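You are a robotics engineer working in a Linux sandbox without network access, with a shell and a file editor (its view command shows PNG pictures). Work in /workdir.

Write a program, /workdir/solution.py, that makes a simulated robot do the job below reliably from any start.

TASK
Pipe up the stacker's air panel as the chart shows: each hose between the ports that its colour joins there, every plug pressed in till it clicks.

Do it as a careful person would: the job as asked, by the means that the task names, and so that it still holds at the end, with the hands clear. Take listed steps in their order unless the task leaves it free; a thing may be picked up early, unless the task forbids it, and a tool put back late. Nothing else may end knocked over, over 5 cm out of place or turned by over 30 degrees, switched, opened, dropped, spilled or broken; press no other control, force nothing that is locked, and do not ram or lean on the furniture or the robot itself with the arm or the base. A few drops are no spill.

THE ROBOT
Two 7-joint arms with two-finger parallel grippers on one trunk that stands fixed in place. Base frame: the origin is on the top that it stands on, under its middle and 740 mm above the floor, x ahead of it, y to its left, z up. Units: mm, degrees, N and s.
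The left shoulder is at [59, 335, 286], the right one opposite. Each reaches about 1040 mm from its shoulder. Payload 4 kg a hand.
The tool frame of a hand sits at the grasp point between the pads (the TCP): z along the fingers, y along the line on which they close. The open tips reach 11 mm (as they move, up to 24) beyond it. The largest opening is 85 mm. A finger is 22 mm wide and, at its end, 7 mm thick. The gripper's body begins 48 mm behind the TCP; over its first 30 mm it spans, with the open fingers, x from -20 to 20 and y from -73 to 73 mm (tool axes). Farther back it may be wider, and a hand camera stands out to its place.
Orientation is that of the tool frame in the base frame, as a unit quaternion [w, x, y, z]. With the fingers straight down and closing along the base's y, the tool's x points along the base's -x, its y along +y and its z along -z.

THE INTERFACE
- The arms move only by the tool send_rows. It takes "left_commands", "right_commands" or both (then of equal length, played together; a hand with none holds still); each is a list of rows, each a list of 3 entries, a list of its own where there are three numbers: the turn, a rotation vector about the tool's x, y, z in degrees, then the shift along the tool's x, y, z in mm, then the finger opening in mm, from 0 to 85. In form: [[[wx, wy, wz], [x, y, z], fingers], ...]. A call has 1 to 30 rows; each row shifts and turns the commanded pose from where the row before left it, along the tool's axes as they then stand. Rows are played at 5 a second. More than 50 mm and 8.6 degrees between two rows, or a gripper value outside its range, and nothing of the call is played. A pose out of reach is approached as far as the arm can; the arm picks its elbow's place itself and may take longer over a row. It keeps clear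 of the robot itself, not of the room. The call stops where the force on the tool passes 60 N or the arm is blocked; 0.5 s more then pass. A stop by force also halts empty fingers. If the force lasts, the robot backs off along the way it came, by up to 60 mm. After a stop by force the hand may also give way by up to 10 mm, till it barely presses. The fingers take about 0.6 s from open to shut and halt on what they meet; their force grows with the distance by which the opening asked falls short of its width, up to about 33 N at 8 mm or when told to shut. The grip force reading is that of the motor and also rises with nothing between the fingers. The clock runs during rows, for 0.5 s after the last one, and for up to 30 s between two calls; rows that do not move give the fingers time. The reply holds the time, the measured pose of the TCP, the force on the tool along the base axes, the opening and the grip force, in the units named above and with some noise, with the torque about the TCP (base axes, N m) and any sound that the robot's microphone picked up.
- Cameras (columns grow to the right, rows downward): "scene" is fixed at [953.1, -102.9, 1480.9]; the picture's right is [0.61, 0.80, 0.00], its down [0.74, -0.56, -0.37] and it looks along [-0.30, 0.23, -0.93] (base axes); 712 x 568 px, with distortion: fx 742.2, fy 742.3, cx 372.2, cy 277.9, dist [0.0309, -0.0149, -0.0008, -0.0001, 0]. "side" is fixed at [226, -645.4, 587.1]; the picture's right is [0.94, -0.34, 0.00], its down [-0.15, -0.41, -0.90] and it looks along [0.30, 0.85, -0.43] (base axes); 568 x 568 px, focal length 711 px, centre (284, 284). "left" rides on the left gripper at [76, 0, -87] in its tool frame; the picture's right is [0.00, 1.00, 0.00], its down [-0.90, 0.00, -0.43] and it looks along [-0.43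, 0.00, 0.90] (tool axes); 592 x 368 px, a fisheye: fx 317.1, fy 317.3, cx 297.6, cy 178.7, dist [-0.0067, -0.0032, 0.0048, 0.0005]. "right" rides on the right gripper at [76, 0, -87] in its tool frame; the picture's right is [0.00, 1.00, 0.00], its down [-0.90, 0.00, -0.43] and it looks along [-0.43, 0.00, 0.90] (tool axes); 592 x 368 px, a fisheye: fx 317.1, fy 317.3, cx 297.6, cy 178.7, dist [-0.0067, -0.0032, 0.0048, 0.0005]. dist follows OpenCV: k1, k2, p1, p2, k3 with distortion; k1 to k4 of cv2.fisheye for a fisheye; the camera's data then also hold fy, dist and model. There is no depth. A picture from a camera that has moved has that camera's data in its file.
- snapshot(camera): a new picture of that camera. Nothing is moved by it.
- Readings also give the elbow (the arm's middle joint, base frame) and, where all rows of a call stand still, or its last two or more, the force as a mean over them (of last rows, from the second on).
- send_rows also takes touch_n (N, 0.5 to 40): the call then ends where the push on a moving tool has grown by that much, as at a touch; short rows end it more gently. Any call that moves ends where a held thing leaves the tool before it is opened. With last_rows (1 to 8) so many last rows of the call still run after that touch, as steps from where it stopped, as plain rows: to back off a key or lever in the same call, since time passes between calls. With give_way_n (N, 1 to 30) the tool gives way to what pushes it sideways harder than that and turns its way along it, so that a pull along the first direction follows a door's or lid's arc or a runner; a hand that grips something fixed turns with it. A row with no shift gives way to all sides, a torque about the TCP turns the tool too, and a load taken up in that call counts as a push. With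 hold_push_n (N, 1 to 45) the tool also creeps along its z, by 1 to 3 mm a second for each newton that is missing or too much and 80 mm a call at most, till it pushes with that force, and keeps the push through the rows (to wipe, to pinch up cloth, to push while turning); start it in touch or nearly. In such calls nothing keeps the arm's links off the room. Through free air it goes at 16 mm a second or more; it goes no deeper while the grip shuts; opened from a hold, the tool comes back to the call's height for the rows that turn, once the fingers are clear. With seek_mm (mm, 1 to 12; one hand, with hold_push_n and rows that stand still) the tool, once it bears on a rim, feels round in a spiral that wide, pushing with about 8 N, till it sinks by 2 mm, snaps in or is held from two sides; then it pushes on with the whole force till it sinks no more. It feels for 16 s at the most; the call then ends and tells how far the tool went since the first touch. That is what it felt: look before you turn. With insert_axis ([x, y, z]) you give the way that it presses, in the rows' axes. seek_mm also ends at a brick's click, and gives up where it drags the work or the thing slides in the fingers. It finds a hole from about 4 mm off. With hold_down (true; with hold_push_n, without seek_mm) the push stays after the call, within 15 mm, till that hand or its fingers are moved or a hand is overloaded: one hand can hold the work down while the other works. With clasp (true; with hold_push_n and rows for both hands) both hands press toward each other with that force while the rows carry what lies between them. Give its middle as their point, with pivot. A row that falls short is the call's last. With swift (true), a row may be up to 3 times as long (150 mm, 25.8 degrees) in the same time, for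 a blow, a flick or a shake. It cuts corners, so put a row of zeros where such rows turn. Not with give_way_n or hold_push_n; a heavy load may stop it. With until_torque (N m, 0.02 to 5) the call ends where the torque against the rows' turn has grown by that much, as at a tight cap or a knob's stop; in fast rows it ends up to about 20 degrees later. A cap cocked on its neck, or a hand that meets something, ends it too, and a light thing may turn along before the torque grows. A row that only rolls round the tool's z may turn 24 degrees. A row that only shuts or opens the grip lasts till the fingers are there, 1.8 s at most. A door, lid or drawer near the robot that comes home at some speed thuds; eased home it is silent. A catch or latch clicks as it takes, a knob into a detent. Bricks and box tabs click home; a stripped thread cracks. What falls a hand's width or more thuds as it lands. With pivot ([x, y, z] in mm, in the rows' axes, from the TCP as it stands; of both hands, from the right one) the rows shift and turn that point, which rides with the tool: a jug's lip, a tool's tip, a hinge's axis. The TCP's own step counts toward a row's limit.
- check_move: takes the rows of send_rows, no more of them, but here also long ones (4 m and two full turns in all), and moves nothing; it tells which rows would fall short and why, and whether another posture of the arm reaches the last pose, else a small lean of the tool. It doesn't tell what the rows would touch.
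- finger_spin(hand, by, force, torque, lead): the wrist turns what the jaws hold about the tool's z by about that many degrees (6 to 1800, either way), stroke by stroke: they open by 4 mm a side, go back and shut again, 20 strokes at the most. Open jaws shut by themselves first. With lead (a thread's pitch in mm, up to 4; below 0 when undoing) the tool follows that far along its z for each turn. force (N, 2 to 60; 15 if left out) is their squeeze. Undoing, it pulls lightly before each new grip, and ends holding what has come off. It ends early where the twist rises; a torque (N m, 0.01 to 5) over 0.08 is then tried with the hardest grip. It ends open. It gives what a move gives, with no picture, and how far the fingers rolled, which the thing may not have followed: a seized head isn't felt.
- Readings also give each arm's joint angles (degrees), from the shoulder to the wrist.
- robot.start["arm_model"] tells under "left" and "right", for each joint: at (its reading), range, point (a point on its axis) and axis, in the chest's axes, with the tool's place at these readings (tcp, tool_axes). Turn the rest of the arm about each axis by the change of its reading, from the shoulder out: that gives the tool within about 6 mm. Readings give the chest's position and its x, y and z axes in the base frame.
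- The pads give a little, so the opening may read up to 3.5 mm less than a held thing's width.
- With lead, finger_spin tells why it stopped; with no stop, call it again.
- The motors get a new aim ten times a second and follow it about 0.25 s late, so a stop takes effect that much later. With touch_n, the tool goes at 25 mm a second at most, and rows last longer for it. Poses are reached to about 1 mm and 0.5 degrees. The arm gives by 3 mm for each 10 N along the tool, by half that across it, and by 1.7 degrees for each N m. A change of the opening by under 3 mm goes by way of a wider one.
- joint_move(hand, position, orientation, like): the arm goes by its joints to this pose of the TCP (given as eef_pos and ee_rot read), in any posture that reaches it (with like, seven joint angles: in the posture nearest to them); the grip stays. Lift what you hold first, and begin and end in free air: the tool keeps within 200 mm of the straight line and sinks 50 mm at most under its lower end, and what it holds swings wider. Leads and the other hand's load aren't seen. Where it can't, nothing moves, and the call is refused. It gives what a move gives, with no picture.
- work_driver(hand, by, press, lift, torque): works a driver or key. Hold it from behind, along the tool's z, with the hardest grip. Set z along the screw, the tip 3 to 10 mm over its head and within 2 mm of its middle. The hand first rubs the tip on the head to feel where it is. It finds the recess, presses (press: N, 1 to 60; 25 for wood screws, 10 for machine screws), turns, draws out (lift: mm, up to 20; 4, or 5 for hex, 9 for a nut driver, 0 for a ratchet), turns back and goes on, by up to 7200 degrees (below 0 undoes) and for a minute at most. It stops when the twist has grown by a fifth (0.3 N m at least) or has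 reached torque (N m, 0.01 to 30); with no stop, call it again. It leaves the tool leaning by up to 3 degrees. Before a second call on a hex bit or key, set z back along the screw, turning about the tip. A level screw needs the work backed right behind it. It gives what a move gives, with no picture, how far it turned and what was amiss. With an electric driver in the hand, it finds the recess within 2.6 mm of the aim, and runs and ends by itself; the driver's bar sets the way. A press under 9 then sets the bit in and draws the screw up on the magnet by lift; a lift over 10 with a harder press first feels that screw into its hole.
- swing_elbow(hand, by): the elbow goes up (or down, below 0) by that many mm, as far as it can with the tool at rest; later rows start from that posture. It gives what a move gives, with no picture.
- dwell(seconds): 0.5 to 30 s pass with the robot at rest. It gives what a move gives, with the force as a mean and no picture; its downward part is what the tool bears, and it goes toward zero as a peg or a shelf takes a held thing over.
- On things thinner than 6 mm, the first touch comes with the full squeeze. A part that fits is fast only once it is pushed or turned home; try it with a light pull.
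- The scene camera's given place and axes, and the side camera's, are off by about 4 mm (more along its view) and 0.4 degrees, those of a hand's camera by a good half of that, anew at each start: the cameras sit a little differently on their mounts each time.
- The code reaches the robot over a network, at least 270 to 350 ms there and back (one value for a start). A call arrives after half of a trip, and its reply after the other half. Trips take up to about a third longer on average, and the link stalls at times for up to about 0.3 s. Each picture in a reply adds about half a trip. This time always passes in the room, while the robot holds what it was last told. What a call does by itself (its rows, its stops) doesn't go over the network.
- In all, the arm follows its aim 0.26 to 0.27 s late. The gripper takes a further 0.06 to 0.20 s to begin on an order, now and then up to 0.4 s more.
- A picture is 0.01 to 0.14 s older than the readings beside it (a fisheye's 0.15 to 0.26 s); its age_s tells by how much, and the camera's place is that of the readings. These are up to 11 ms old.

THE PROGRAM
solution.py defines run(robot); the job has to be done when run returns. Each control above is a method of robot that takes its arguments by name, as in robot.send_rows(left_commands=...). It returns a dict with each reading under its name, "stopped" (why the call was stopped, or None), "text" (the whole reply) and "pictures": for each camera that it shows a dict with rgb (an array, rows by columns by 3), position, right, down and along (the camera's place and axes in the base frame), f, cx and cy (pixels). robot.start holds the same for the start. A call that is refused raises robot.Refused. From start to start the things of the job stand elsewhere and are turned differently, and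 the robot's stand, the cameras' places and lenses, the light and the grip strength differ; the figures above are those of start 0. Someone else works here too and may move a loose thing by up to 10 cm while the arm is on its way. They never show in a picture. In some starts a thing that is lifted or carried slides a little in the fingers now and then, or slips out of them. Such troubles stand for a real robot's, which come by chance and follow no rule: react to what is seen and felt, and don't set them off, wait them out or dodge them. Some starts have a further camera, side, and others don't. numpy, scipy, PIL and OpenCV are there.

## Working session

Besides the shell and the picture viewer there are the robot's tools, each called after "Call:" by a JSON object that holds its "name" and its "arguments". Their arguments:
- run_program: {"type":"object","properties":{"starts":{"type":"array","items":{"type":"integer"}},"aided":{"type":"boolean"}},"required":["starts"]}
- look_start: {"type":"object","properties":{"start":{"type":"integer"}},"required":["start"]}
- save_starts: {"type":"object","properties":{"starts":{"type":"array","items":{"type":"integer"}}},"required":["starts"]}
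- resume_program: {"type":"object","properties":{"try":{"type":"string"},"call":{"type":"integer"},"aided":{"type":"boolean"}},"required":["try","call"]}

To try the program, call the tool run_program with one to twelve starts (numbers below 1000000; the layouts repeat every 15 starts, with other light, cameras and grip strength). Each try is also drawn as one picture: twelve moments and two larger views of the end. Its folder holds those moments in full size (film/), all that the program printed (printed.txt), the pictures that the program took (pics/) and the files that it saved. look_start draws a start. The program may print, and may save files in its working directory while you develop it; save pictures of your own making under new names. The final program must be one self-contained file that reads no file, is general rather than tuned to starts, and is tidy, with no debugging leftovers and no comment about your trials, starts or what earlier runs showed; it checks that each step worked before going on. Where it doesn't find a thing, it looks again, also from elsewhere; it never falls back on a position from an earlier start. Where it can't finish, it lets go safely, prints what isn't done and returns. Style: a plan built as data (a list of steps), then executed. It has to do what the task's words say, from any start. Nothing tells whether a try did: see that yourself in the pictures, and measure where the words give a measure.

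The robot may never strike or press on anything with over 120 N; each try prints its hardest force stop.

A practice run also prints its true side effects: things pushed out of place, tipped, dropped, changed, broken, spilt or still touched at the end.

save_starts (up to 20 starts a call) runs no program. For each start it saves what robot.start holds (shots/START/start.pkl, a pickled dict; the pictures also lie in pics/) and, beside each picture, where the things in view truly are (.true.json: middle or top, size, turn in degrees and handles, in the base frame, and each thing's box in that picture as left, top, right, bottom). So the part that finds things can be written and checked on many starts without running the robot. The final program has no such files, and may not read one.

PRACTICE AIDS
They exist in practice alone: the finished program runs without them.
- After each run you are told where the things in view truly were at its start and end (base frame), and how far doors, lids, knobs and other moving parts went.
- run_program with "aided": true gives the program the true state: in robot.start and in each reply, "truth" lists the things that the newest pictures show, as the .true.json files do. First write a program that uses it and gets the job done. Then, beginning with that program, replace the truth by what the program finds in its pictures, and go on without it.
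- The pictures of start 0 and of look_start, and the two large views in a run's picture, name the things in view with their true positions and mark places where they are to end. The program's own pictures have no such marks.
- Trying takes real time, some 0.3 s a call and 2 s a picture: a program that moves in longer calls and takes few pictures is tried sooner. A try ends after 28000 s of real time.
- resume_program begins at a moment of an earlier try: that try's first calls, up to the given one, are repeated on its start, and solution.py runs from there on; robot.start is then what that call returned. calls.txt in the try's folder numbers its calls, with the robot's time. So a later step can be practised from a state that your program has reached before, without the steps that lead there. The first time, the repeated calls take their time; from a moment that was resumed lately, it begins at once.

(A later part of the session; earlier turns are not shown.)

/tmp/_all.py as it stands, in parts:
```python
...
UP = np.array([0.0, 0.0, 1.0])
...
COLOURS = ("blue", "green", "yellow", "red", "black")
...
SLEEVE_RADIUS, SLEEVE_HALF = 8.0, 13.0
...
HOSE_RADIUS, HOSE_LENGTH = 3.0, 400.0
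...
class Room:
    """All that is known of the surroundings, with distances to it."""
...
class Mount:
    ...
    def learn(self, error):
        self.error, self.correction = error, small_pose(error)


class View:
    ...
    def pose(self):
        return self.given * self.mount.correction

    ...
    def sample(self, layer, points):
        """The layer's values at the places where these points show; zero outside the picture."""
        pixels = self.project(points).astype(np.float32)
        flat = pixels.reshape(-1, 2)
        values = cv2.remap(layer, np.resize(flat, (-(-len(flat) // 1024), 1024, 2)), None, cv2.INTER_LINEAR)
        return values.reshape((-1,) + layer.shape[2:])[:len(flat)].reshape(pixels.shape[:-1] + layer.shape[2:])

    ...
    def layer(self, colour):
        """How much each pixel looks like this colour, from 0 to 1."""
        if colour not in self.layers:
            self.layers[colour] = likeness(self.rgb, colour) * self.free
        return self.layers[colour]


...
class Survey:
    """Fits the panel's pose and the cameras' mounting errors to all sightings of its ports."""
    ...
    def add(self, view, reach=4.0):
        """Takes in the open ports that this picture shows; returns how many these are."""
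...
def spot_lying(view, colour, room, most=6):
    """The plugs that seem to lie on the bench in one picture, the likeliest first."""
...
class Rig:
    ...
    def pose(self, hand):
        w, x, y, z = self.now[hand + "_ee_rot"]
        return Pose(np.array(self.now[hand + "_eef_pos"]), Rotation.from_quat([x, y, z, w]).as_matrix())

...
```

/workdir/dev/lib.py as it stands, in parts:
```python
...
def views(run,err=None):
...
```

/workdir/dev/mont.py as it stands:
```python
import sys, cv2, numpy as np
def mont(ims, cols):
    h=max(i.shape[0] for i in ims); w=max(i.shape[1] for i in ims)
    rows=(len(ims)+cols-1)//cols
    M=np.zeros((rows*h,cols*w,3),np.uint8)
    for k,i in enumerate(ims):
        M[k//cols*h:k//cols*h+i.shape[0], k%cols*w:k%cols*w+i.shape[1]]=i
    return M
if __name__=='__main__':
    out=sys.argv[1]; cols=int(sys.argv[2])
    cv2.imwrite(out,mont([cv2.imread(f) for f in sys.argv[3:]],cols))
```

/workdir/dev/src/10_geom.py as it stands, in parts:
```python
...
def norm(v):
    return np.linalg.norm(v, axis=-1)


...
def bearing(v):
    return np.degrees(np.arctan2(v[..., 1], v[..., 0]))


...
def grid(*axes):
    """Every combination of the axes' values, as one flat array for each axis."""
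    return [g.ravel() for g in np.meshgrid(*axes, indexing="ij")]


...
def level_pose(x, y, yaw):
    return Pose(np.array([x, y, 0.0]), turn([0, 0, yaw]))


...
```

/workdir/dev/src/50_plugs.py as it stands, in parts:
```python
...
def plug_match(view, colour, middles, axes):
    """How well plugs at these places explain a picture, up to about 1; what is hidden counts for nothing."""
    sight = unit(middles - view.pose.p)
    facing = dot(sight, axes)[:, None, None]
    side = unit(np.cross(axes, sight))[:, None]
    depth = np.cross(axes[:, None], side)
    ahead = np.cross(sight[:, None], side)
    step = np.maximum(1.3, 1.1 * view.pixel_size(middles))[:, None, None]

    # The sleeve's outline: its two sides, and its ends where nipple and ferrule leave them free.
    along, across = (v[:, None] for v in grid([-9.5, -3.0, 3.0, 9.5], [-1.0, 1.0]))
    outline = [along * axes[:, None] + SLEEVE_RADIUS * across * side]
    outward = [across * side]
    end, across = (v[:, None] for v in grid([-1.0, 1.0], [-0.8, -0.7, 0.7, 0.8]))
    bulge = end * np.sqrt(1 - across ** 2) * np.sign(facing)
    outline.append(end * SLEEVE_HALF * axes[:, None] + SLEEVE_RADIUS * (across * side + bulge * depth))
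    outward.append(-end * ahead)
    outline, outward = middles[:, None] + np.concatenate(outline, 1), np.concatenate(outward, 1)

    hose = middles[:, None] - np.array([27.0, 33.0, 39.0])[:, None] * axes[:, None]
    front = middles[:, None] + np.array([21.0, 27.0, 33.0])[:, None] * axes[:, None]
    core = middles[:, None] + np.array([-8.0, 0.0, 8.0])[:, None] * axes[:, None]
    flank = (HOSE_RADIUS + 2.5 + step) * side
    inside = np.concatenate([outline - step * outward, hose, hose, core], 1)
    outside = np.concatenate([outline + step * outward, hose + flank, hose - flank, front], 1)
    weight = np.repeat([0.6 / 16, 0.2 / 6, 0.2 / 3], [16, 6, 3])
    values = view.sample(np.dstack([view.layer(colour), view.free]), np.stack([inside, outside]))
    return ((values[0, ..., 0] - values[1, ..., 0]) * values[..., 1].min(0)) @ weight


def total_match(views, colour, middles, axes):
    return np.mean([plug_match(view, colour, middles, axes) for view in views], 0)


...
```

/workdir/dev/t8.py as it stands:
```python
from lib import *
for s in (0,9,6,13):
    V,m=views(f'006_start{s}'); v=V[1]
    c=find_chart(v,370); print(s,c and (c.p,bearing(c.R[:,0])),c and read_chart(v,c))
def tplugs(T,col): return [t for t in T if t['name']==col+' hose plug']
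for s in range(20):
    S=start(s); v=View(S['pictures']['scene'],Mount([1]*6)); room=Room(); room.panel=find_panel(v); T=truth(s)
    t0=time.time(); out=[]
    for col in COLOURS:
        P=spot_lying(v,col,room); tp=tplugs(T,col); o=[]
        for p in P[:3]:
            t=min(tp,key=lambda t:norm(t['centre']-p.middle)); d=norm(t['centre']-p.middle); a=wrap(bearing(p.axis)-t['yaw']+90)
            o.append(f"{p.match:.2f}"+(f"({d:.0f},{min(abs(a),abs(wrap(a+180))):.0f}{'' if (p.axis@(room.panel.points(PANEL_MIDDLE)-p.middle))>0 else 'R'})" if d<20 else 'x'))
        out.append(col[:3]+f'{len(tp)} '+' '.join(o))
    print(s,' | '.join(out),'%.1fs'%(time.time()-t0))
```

```bash
cd /workdir/dev && python3 - <<'EOF'
p='src/50_plugs.py'; s=open(p).read()
a=s.index("    # The sleeve's outline"); b=s.index('def total_match')
s=s[:a]+'''    # Six parts of four pairs of points each, one point on the plug's colour and one off it: the sleeve's
    # two sides, its two ends where nipple and ferrule leave them free, the hose, and the sleeve's middle.
    across, along = (v[:, None] for v in grid([-1.0, 1.0], [-9.5, -3.0, 3.0, 9.5]))
    outline, outward = [along * axes[:, None] + SLEEVE_RADIUS * across * side], [across * side]
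    end, across = (v[:, None] for v in grid([-1.0, 1.0], [-0.78, -0.65, 0.65, 0.78]))
    bulge = end * np.sqrt(1 - across ** 2) * np.sign(facing)
    outline.append(end * SLEEVE_HALF * axes[:, None] + SLEEVE_RADIUS * (across * side + bulge * depth))
    outward.append(-end * ahead)
    outline, outward = np.concatenate(outline, 1), np.concatenate(outward, 1)
    along, across = (v[:, None] for v in grid([-28.0, -35.0], [-1.0, 1.0]))
    hose, flank = along * axes[:, None], across * (HOSE_RADIUS + 2.5 + step) * side
    core = np.array([[-8.0], [-3.0], [3.0], [8.0]]) * axes[:, None]
    front = np.array([[20.0], [24.0], [28.0], [32.0]]) * axes[:, None]
    inside = np.concatenate([outline - step * outward, hose, core], 1)
    outside = np.concatenate([outline + step * outward, hose + flank, front], 1)
    values = view.sample(view.layer(colour) + 2 * view.free, middles[:, None] + np.stack([inside, outside]))
    seen = (values.min(0) >= 1.999).reshape(-1, 6, 4)
    parts = ((values[0] - values[1]).reshape(-1, 6, 4) * seen).sum(-1) / 4
    share = seen.mean(-1)
    worst = np.where(share > 0.4, parts / np.maximum(share, 0.4), 1).min(-1)
    return 0.65 * parts.mean(-1) + 0.35 * worst * share.mean(-1)


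'''+s[b:]
open(p,'w').write(s)
EOF
sed -i 's/if d<20/if d<26/' t8.py; python3 t8.py | tail -20
```

```text
0 blu2 0.31(8,1) 0.30(8,0) 0.23x | gre2 0.30(9,1) 0.29(9,0) 0.25x | yel2 0.30(10,2) 0.27(12,1) 0.22x | red2 0.29(8,0) 0.24x 0.24x | bla2 0.41x 0.40x 0.39x 1.2s
1 blu2 0.28(9,0) 0.28x 0.28x | gre2 0.28x 0.27x 0.25x | yel2 0.28(5,5R) 0.26x 0.25x | red2 0.32(13,0) 0.31(12,0) 0.28x | bla2 0.33x 0.32(12,2) 0.32x 0.7s
2 blu2 0.37(8,1) 0.35(8,2) 0.29x | gre2 0.35(7,2) 0.35(7,1) 0.27x | yel2 0.31(9,5) 0.30x 0.29x | red2 0.40(9,1) 0.37(8,1) 0.27x | bla2 0.44x 0.44x 0.43x 0.8s
3 blu2 0.29(12,3) 0.27x 0.26x | gre2 0.28(17,1) 0.27x 0.26x | yel2 0.27(17,2) 0.27x 0.26x | red2 0.37(7,2) 0.37(6,0) 0.27x | bla2 0.38x 0.37x 0.31x 0.8s
4 blu2 0.31(3,0) 0.24x 0.23x | gre2 0.34(4,0) 0.31(4,2) 0.23x | yel2 0.28(4,1) 0.27(4,1) 0.23x | red2 0.29(8,1) 0.23x 0.22x | bla2 0.36x 0.32x 0.32x 0.7s
5 blu2 0.26(22,1) 0.24(20,10R) 0.24x | gre2 0.30x 0.30x 0.29x | yel2 0.23(6,0) 0.20x 0.19x | red2 0.33(23,0) 0.23x 0.23(25,7R) | bla2 0.36x 0.34x 0.32x 0.7s
6 blu2 0.35(11,0) 0.35(12,0) 0.25x | gre2 0.36(12,2) 0.35(13,1) 0.25x | yel2 0.30(13,1) 0.30x 0.30(13,1) | red2 0.37(16,0) 0.35(10,0) 0.27x | bla2 0.42x 0.42x 0.41x 0.8s
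7 blu2 0.35(3,2) 0.34(3,1) 0.27x | gre2 0.33(2,1) 0.33(3,2) 0.26x | yel2 0.31(4,1) 0.30(3,3) 0.28x | red2 0.29(12,1) 0.26x 0.24x | bla2 0.42x 0.39x 0.39x 0.8s
8 blu2 0.27x 0.26x 0.25x | gre2 0.28x 0.27(18,0) 0.26x | yel2 0.29x 0.24(5,4) 0.22x | red2 0.29(12,3) 0.27x 0.27(13,5) | bla2 0.38x 0.36x 0.33x 0.7s
9 blu2 0.37(12,1) 0.37(13,1) 0.28x | gre2 0.37(14,1) 0.37(13,1) 0.26x | yel2 0.33(17,3) 0.30(16,0) 0.29x | red2 0.28x 0.27x 0.26x | bla2 0.44x 0.43x 0.42x 1.0s
10 blu2 0.30(6,2) 0.29(5,3) 0.28x | gre2 0.25(8,7R) 0.25x 0.25x | yel2 0.28x 0.26x 0.25x | red2 0.35(3,2) 0.34(3,3) 0.28x | bla2 0.40x 0.40x 0.35x 0.9s
11 blu2 0.30(1,1) 0.29x 0.27x | gre2 0.32x 0.30(3,2) 0.27(3,2) | yel2 0.27x 0.24x 0.23x | red2 0.36(9,1) 0.35(10,0) 0.30(7,2) | bla2 0.40x 0.39x 0.38x 0.8s
12 blu2 0.32(14,2) 0.31(14,0) 0.28x | gre2 0.32(15,1) 0.30(16,1) 0.27x | yel2 0.31x 0.27x 0.27(17,1) | red2 0.30(7,0) 0.30x 0.30x | bla2 0.45x 0.44x 0.43x 0.7s
13 blu2 0.34(3,0) 0.33(4,0) 0.27x | gre2 0.33(3,4) 0.32(3,1) 0.26x | yel2 0.27(4,0) 0.26(3,4) 0.24x | red2 0.29(6,0) 0.29(5,1) 0.26x | bla2 0.36x 0.36(8,0) 0.35x 0.8s
14 blu2 0.33(12,1) 0.29(12,2) 0.28x | gre2 0.32(14,1) 0.30(12,1) 0.28x | yel2 0.29(14,2) 0.27(14,0) 0.26x | red2 0.28x 0.24x 0.24x | bla2 0.36(12,1) 0.36x 0.36x 0.8s
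15 blu2 0.29x 0.28(12,1) 0.28x | gre2 0.26x 0.24x 0.23x | yel2 0.27x 0.26x 0.22x | red2 0.31(9,1) 0.29x 0.29x | bla2 0.37x 0.36x 0.33x 0.8s
16 blu2 0.36(4,2) 0.36(5,2) 0.28x | gre2 0.38(4,1) 0.36(1,4) 0.30x | yel2 0.35(4,0) 0.34(5,4R) 0.30x | red2 0.31(13,1) 0.30(13,1) 0.28x | bla2 0.49x 0.42x 0.42x 0.7s
17 blu2 0.32(6,1) 0.31(4,0) 0.26x | gre2 0.27(6,1) 0.27(6,0) 0.25x | yel2 0.26(5,0) 0.25(4,2) 0.23x | red2 0.28(11,2) 0.27(12,0) 0.25x | bla2 0.34(2,0) 0.33x 0.32x 0.8s
18 blu2 0.25x 0.25x 0.24x | gre2 0.20x 0.17x 0.17x | yel2 0.21x 0.21x 0.19x | red2 0.34x 0.32(6,0) 0.29(12,0) | bla2 0.37x 0.35(4,1) 0.31x 0.8s
19 blu2 0.32(13,1) 0.31(13,0) 0.24x | gre2 0.29(13,0) 0.28(13,0) 0.25x | yel2 0.25(13,1) 0.25(14,2) 0.25x | red2 0.29(11,1) 0.28(12,1) 0.26x | bla2 0.36x 0.34x 0.33x 0.7s
```

```bash
cd /workdir/dev && sed -i 's/outward.append(-end \* ahead)/outward.append(end * ahead)/' src/50_plugs.py; python3 t8.py | tail -20
```

```text
0 blu2 0.87(10,1) 0.84(10,0) 0.28x | gre2 0.90(9,0) 0.85(9,0) 0.31x | yel2 0.76(9,1) 0.76(8,1) 0.26x | red2 0.86(7,1) 0.85(8,0) 0.33x | bla2 0.81(9,1) 0.80(9,0) 0.44x 1.0s
1 blu2 0.83(11,1) 0.81(12,0) 0.33x | gre2 0.86(10,1) 0.84(11,0) 0.33x | yel2 0.80(11,3) 0.80(11,3) 0.34x | red2 0.93(11,1) 0.90(10,0) 0.40x | bla2 0.83(12,1) 0.82(11,1) 0.58x 0.9s
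2 blu2 0.94(7,0) 0.92(7,1) 0.31x | gre2 0.95(9,1) 0.92(9,1) 0.33x | yel2 0.87(10,2) 0.45(11,6) 0.34x | red2 0.98(11,1) 0.95(11,1) 0.38x | bla2 0.83(11,1) 0.72(11,0) 0.43x 0.9s
3 blu2 0.84(10,1) 0.84(11,0) 0.29x | gre2 0.88(10,0) 0.83(10,1) 0.38x | yel2 0.81(10,2) 0.81(11,3) 0.32x | red2 0.97(10,1) 0.95(10,1) 0.37x | bla2 0.74(11,0) 0.67(10,0) 0.52x 0.9s
4 blu2 0.85(7,1) 0.44(7,8R) 0.29x | gre2 0.89(8,0) 0.87(7,0) 0.27x | yel2 0.80(8,2) 0.76(8,0) 0.28x | red2 0.75(1,1) 0.75(1,1) 0.39x | bla2 0.83(6,0) 0.78(4,1) 0.46x 1.0s
5 blu2 0.77(13,1) 0.76(14,0) 0.34x | gre2 0.83(14,1) 0.80(12,1) 0.47x | yel2 0.71(12,1) 0.69(12,0) 0.25x | red2 0.87(17,1) 0.85(17,0) 0.36x | bla2 0.75(17,0) 0.74(17,0) 0.37x 1.1s
6 blu2 0.94(10,1) 0.93(11,0) 0.38x | gre2 0.95(10,2) 0.94(11,1) 0.28x | yel2 0.83(10,3) 0.83(10,1) 0.31x | red2 0.92(13,0) 0.91(13,1) 0.37x | bla2 0.88(13,0) 0.85(12,0) 0.48x 1.1s
7 blu2 0.90(6,2) 0.88(6,0) 0.35x | gre2 0.92(5,2) 0.91(5,1) 0.31x | yel2 0.84(5,1) 0.82(5,1) 0.34x | red2 0.84(5,0) 0.82(6,0) 0.38x | bla2 0.89(8,1) 0.86(8,0) 0.44x 0.9s
8 blu2 0.79(12,1) 0.78(12,1) 0.33x | gre2 0.81(12,2) 0.78(12,2) 0.31x | yel2 0.75(11,4) 0.72(14,3) 0.28x | red2 0.87(7,0) 0.87(6,1) 0.33x | bla2 0.83(6,1) 0.79(7,1) 0.46x 1.1s
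9 blu2 0.94(12,0) 0.89(11,1) 0.33x | gre2 0.95(13,0) 0.93(13,2) 0.29x | yel2 0.84(15,2) 0.81(14,0) 0.34x | red2 0.33x 0.31x 0.28x | bla2 0.81(14,2) 0.72(18,1) 0.43x 1.5s
10 blu2 0.89(4,1) 0.89(4,1) 0.35x | gre2 0.89(1,0) 0.87(2,0) 0.30x | yel2 0.84(2,1) 0.80(2,3) 0.28x | red2 0.94(8,0) 0.94(8,0) 0.38x | bla2 0.81(7,0) 0.74(7,2) 0.46x 0.9s
11 blu2 0.84(8,2) 0.83(7,0) 0.31x | gre2 0.88(7,1) 0.73(8,1) 0.49x | yel2 0.79(7,1) 0.78(6,0) 0.31x | red2 0.92(4,1) 0.91(4,2) 0.39x | bla2 0.82(2,2) 0.81(3,1) 0.48x 0.9s
12 blu2 0.90(8,0) 0.90(8,1) 0.30x | gre2 0.92(9,0) 0.90(9,1) 0.32x | yel2 0.83(10,1) 0.80(10,4) 0.31x | red2 0.90(13,0) 0.86(13,0) 0.41x | bla2 0.85(14,2) 0.84(14,0) 0.46x 0.9s
13 blu2 0.93(2,1) 0.91(2,0) 0.30x | gre2 0.93(2,1) 0.93(2,0) 0.35x | yel2 0.82(2,2) 0.81(3,0) 0.26x | red2 0.88(5,0) 0.87(5,1) 0.40x | bla2 0.89(4,1) 0.83(3,2) 0.54x 0.9s
14 blu2 0.85(15,0) 0.76(17,2) 0.36x | gre2 0.91(16,2) 0.90(15,0) 0.36x | yel2 0.81(15,2) 0.78(14,0) 0.35x | red2 0.81(15,0) 0.78(15,1) 0.40x | bla2 0.89(15,1) 0.86(15,0) 0.48x 1.1s
15 blu2 0.84(8,1) 0.81(9,1) 0.34x | gre2 0.85(10,0) 0.77(9,2) 0.24x | yel2 0.74(9,4) 0.70(11,2) 0.29x | red2 0.94(9,2) 0.93(9,0) 0.37x | bla2 0.88(8,0) 0.88(8,1) 0.53x 0.7s
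16 blu2 0.93(7,1) 0.91(7,1) 0.36x | gre2 0.95(6,1) 0.94(6,1) 0.36x | yel2 0.90(4,1) 0.89(4,1) 0.39x | red2 0.90(6,0) 0.89(7,0) 0.34x | bla2 0.81(7,4) 0.74(5,2) 0.49x 1.0s
17 blu2 0.87(11,0) 0.85(11,0) 0.30x | gre2 0.85(10,1) 0.83(11,1) 0.31x | yel2 0.80(11,1) 0.77(11,0) 0.28x | red2 0.81(4,0) 0.79(4,0) 0.38x | bla2 0.80(6,1) 0.80(6,1) 0.52x 1.0s
18 blu2 0.77(9,0) 0.76(10,0) 0.33x | gre2 0.72(10,0) 0.71(10,1) 0.23x | yel2 0.70(8,1) 0.69(9,1) 0.25x | red2 0.83(7,2) 0.80(7,1) 0.39x | bla2 0.80(7,0) 0.77(7,1) 0.47x 1.1s
19 blu2 0.89(14,0) 0.87(14,1) 0.34x | gre2 0.87(14,0) 0.84(15,0) 0.30x | yel2 0.79(15,2) 0.78(16,1) 0.30x | red2 0.83(13,1) 0.81(13,0) 0.38x | bla2 0.85(14,0) 0.82(14,0) 0.41x 1.0s
```

```bash
cd /workdir/dev && cat > t9.py <<'EOF'
from lib import *
init={0:(622.59,354.41,44.95),9:(288.84,539.86,89.86),6:(657.82,318.2,44.71),13:(288.49,539.95,90)}
E=[]
for s in init:
    V,m=views(f'006_start{s}'); room=Room(); room.panel=level_pose(*init[s]); m['left'].spread=np.array([2.5,2.5,4,.3,.3,.3]); m['left'].learn(np.zeros(6))
    sv=Survey(room,m)
    for v in V[2:]: sv.add(v,6)
    T=V[0].truth
    for v in V[1:]:
        out=[]
        for col in COLOURS:
            tp=[t for t in T if t['name']==col+' hose plug']
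            for p in spot_lying(v,col,room,4):
                t=min(tp,key=lambda t:norm(t['centre']-p.middle)); d=p.middle-t['centre']
                if norm(d)<12:
                    e=(d@p.axis,d@np.cross(UP,p.axis),(bearing(p.axis)-t['yaw'])%180-90)
                    out.append(f"{col[:3]} {p.match:.2f} d{norm(v.pose.p-p.middle):.0f} ({e[0]:.1f},{e[1]:.1f},{e[2]:.0f})")
                    if p.match>.75: E.append(e)
                elif p.match>.45: out.append(f'{col[:3]} FALSE {p.match:.2f}')
        print(s,v.n,' | '.join(out))
E=np.array(E); print(E.mean(0),E.std(0))
EOF
python3 t9.py
```

```text
0 3 yel 0.66 d497 (-3.3,-0.6,-0)
0 5 blu 0.67 d442 (-3.5,-0.3,1) | blu 0.66 d464 (-4.7,-1.4,2) | gre 0.73 d436 (-4.3,-0.3,-1) | gre 0.64 d430 (-3.9,-0.5,-0) | yel 0.76 d403 (-2.7,-0.1,-0) | yel 0.74 d427 (-2.5,-1.5,2) | red 0.78 d408 (-3.9,1.8,-0) | red 0.77 d390 (-4.0,1.1,-1) | bla 0.79 d407 (-2.9,0.7,1) | bla 0.76 d421 (-2.9,0.6,1)
0 7 red 0.39 d462 (-5.5,1.5,-2)
0 9 
0 11 blu 0.35 d304 (-3.3,-0.6,0) | yel 0.12 d344 (-1.6,6.3,87) | bla 0.62 d490 (-0.7,-0.1,-1)
9 3 blu 0.63 d600 (-5.4,2.6,-0) | blu 0.62 d612 (-6.4,2.5,1) | gre 0.70 d573 (-5.3,2.7,1) | gre 0.65 d563 (-5.6,2.6,-0) | yel 0.30 d561 (-6.6,2.0,-0) | bla 0.62 d409 (-2.3,-1.0,1)
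9 5 blu 0.68 d461 (-5.5,2.6,-1) | gre 0.69 d458 (-5.6,2.9,-1) | gre 0.69 d465 (-5.6,2.6,-2) | yel 0.71 d505 (-4.0,2.7,-1) | yel 0.50 d534 (-7.8,2.7,-3) | red 0.29 d296 (-3.2,-0.8,-2) | bla 0.65 d354 (-3.0,0.7,-1) | bla 0.63 d372 (-2.5,0.2,-3)
9 7 
9 9 
9 11 blu 0.82 d374 (-3.5,2.7,0) | gre 0.82 d399 (-4.1,2.7,-2) | gre 0.79 d383 (-3.9,2.8,-1) | yel 0.79 d490 (-3.4,4.0,1) | yel 0.75 d456 (-3.0,3.2,1) | red 0.84 d367 (-1.7,-0.8,0) | red 0.81 d396 (-1.7,-0.2,-2) | bla 0.75 d439 (-2.1,0.3,-1) | bla 0.74 d456 (-3.0,-0.6,0)
6 3 yel 0.86 d430 (-3.4,0.1,-1) | yel 0.82 d431 (-3.3,0.6,-0) | bla 0.76 d503 (0.4,0.6,1) | bla 0.69 d509 (0.7,0.7,-0)
6 5 blu 0.75 d350 (-3.6,0.5,3) | gre 0.65 d373 (-3.4,0.0,0) | gre 0.64 d378 (-3.3,0.6,0) | yel 0.87 d350 (-2.4,0.1,-1) | yel 0.85 d370 (-2.3,-0.1,-0) | red 0.86 d419 (-2.9,1.8,-0) | red 0.84 d426 (-3.8,1.7,1) | bla 0.74 d454 (-1.8,2.5,0) | bla 0.71 d444 (-1.9,2.3,2)
6 7 
6 10 
6 12 blu 0.28 d290 (-3.9,0.2,1) | yel 0.56 d347 (-2.3,0.3,-0) | bla 0.75 d490 (-2.5,2.4,1) | bla 0.66 d477 (-2.8,1.2,-3)
13 4 yel 0.34 d552 (4.7,-2.7,1)
13 6 blu 0.72 d471 (-4.8,2.0,1) | gre 0.78 d443 (-4.2,1.5,0) | gre 0.71 d445 (-4.4,2.4,0) | yel 0.52 d475 (-5.6,3.0,-1)
13 8 bla FALSE 0.48
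13 10 red 0.87 d359 (-0.9,-1.8,-2) | red 0.86 d343 (-1.5,-1.8,-0)
13 12 blu 0.80 d383 (-3.4,1.5,1) | blu 0.59 d393 (-2.3,1.5,2) | gre 0.87 d365 (-2.9,1.1,0) | gre 0.87 d374 (-3.0,1.8,-1) | yel 0.82 d406 (-3.2,2.1,-0) | yel 0.81 d427 (-3.3,2.1,-1) | red 0.87 d371 (-2.8,-2.1,-1) | bla 0.77 d407 (-2.3,-1.2,1) | bla 0.75 d380 (-2.1,-1.8,1)
[-2.8   0.81 -0.23] [0.98 1.56 0.82]
```

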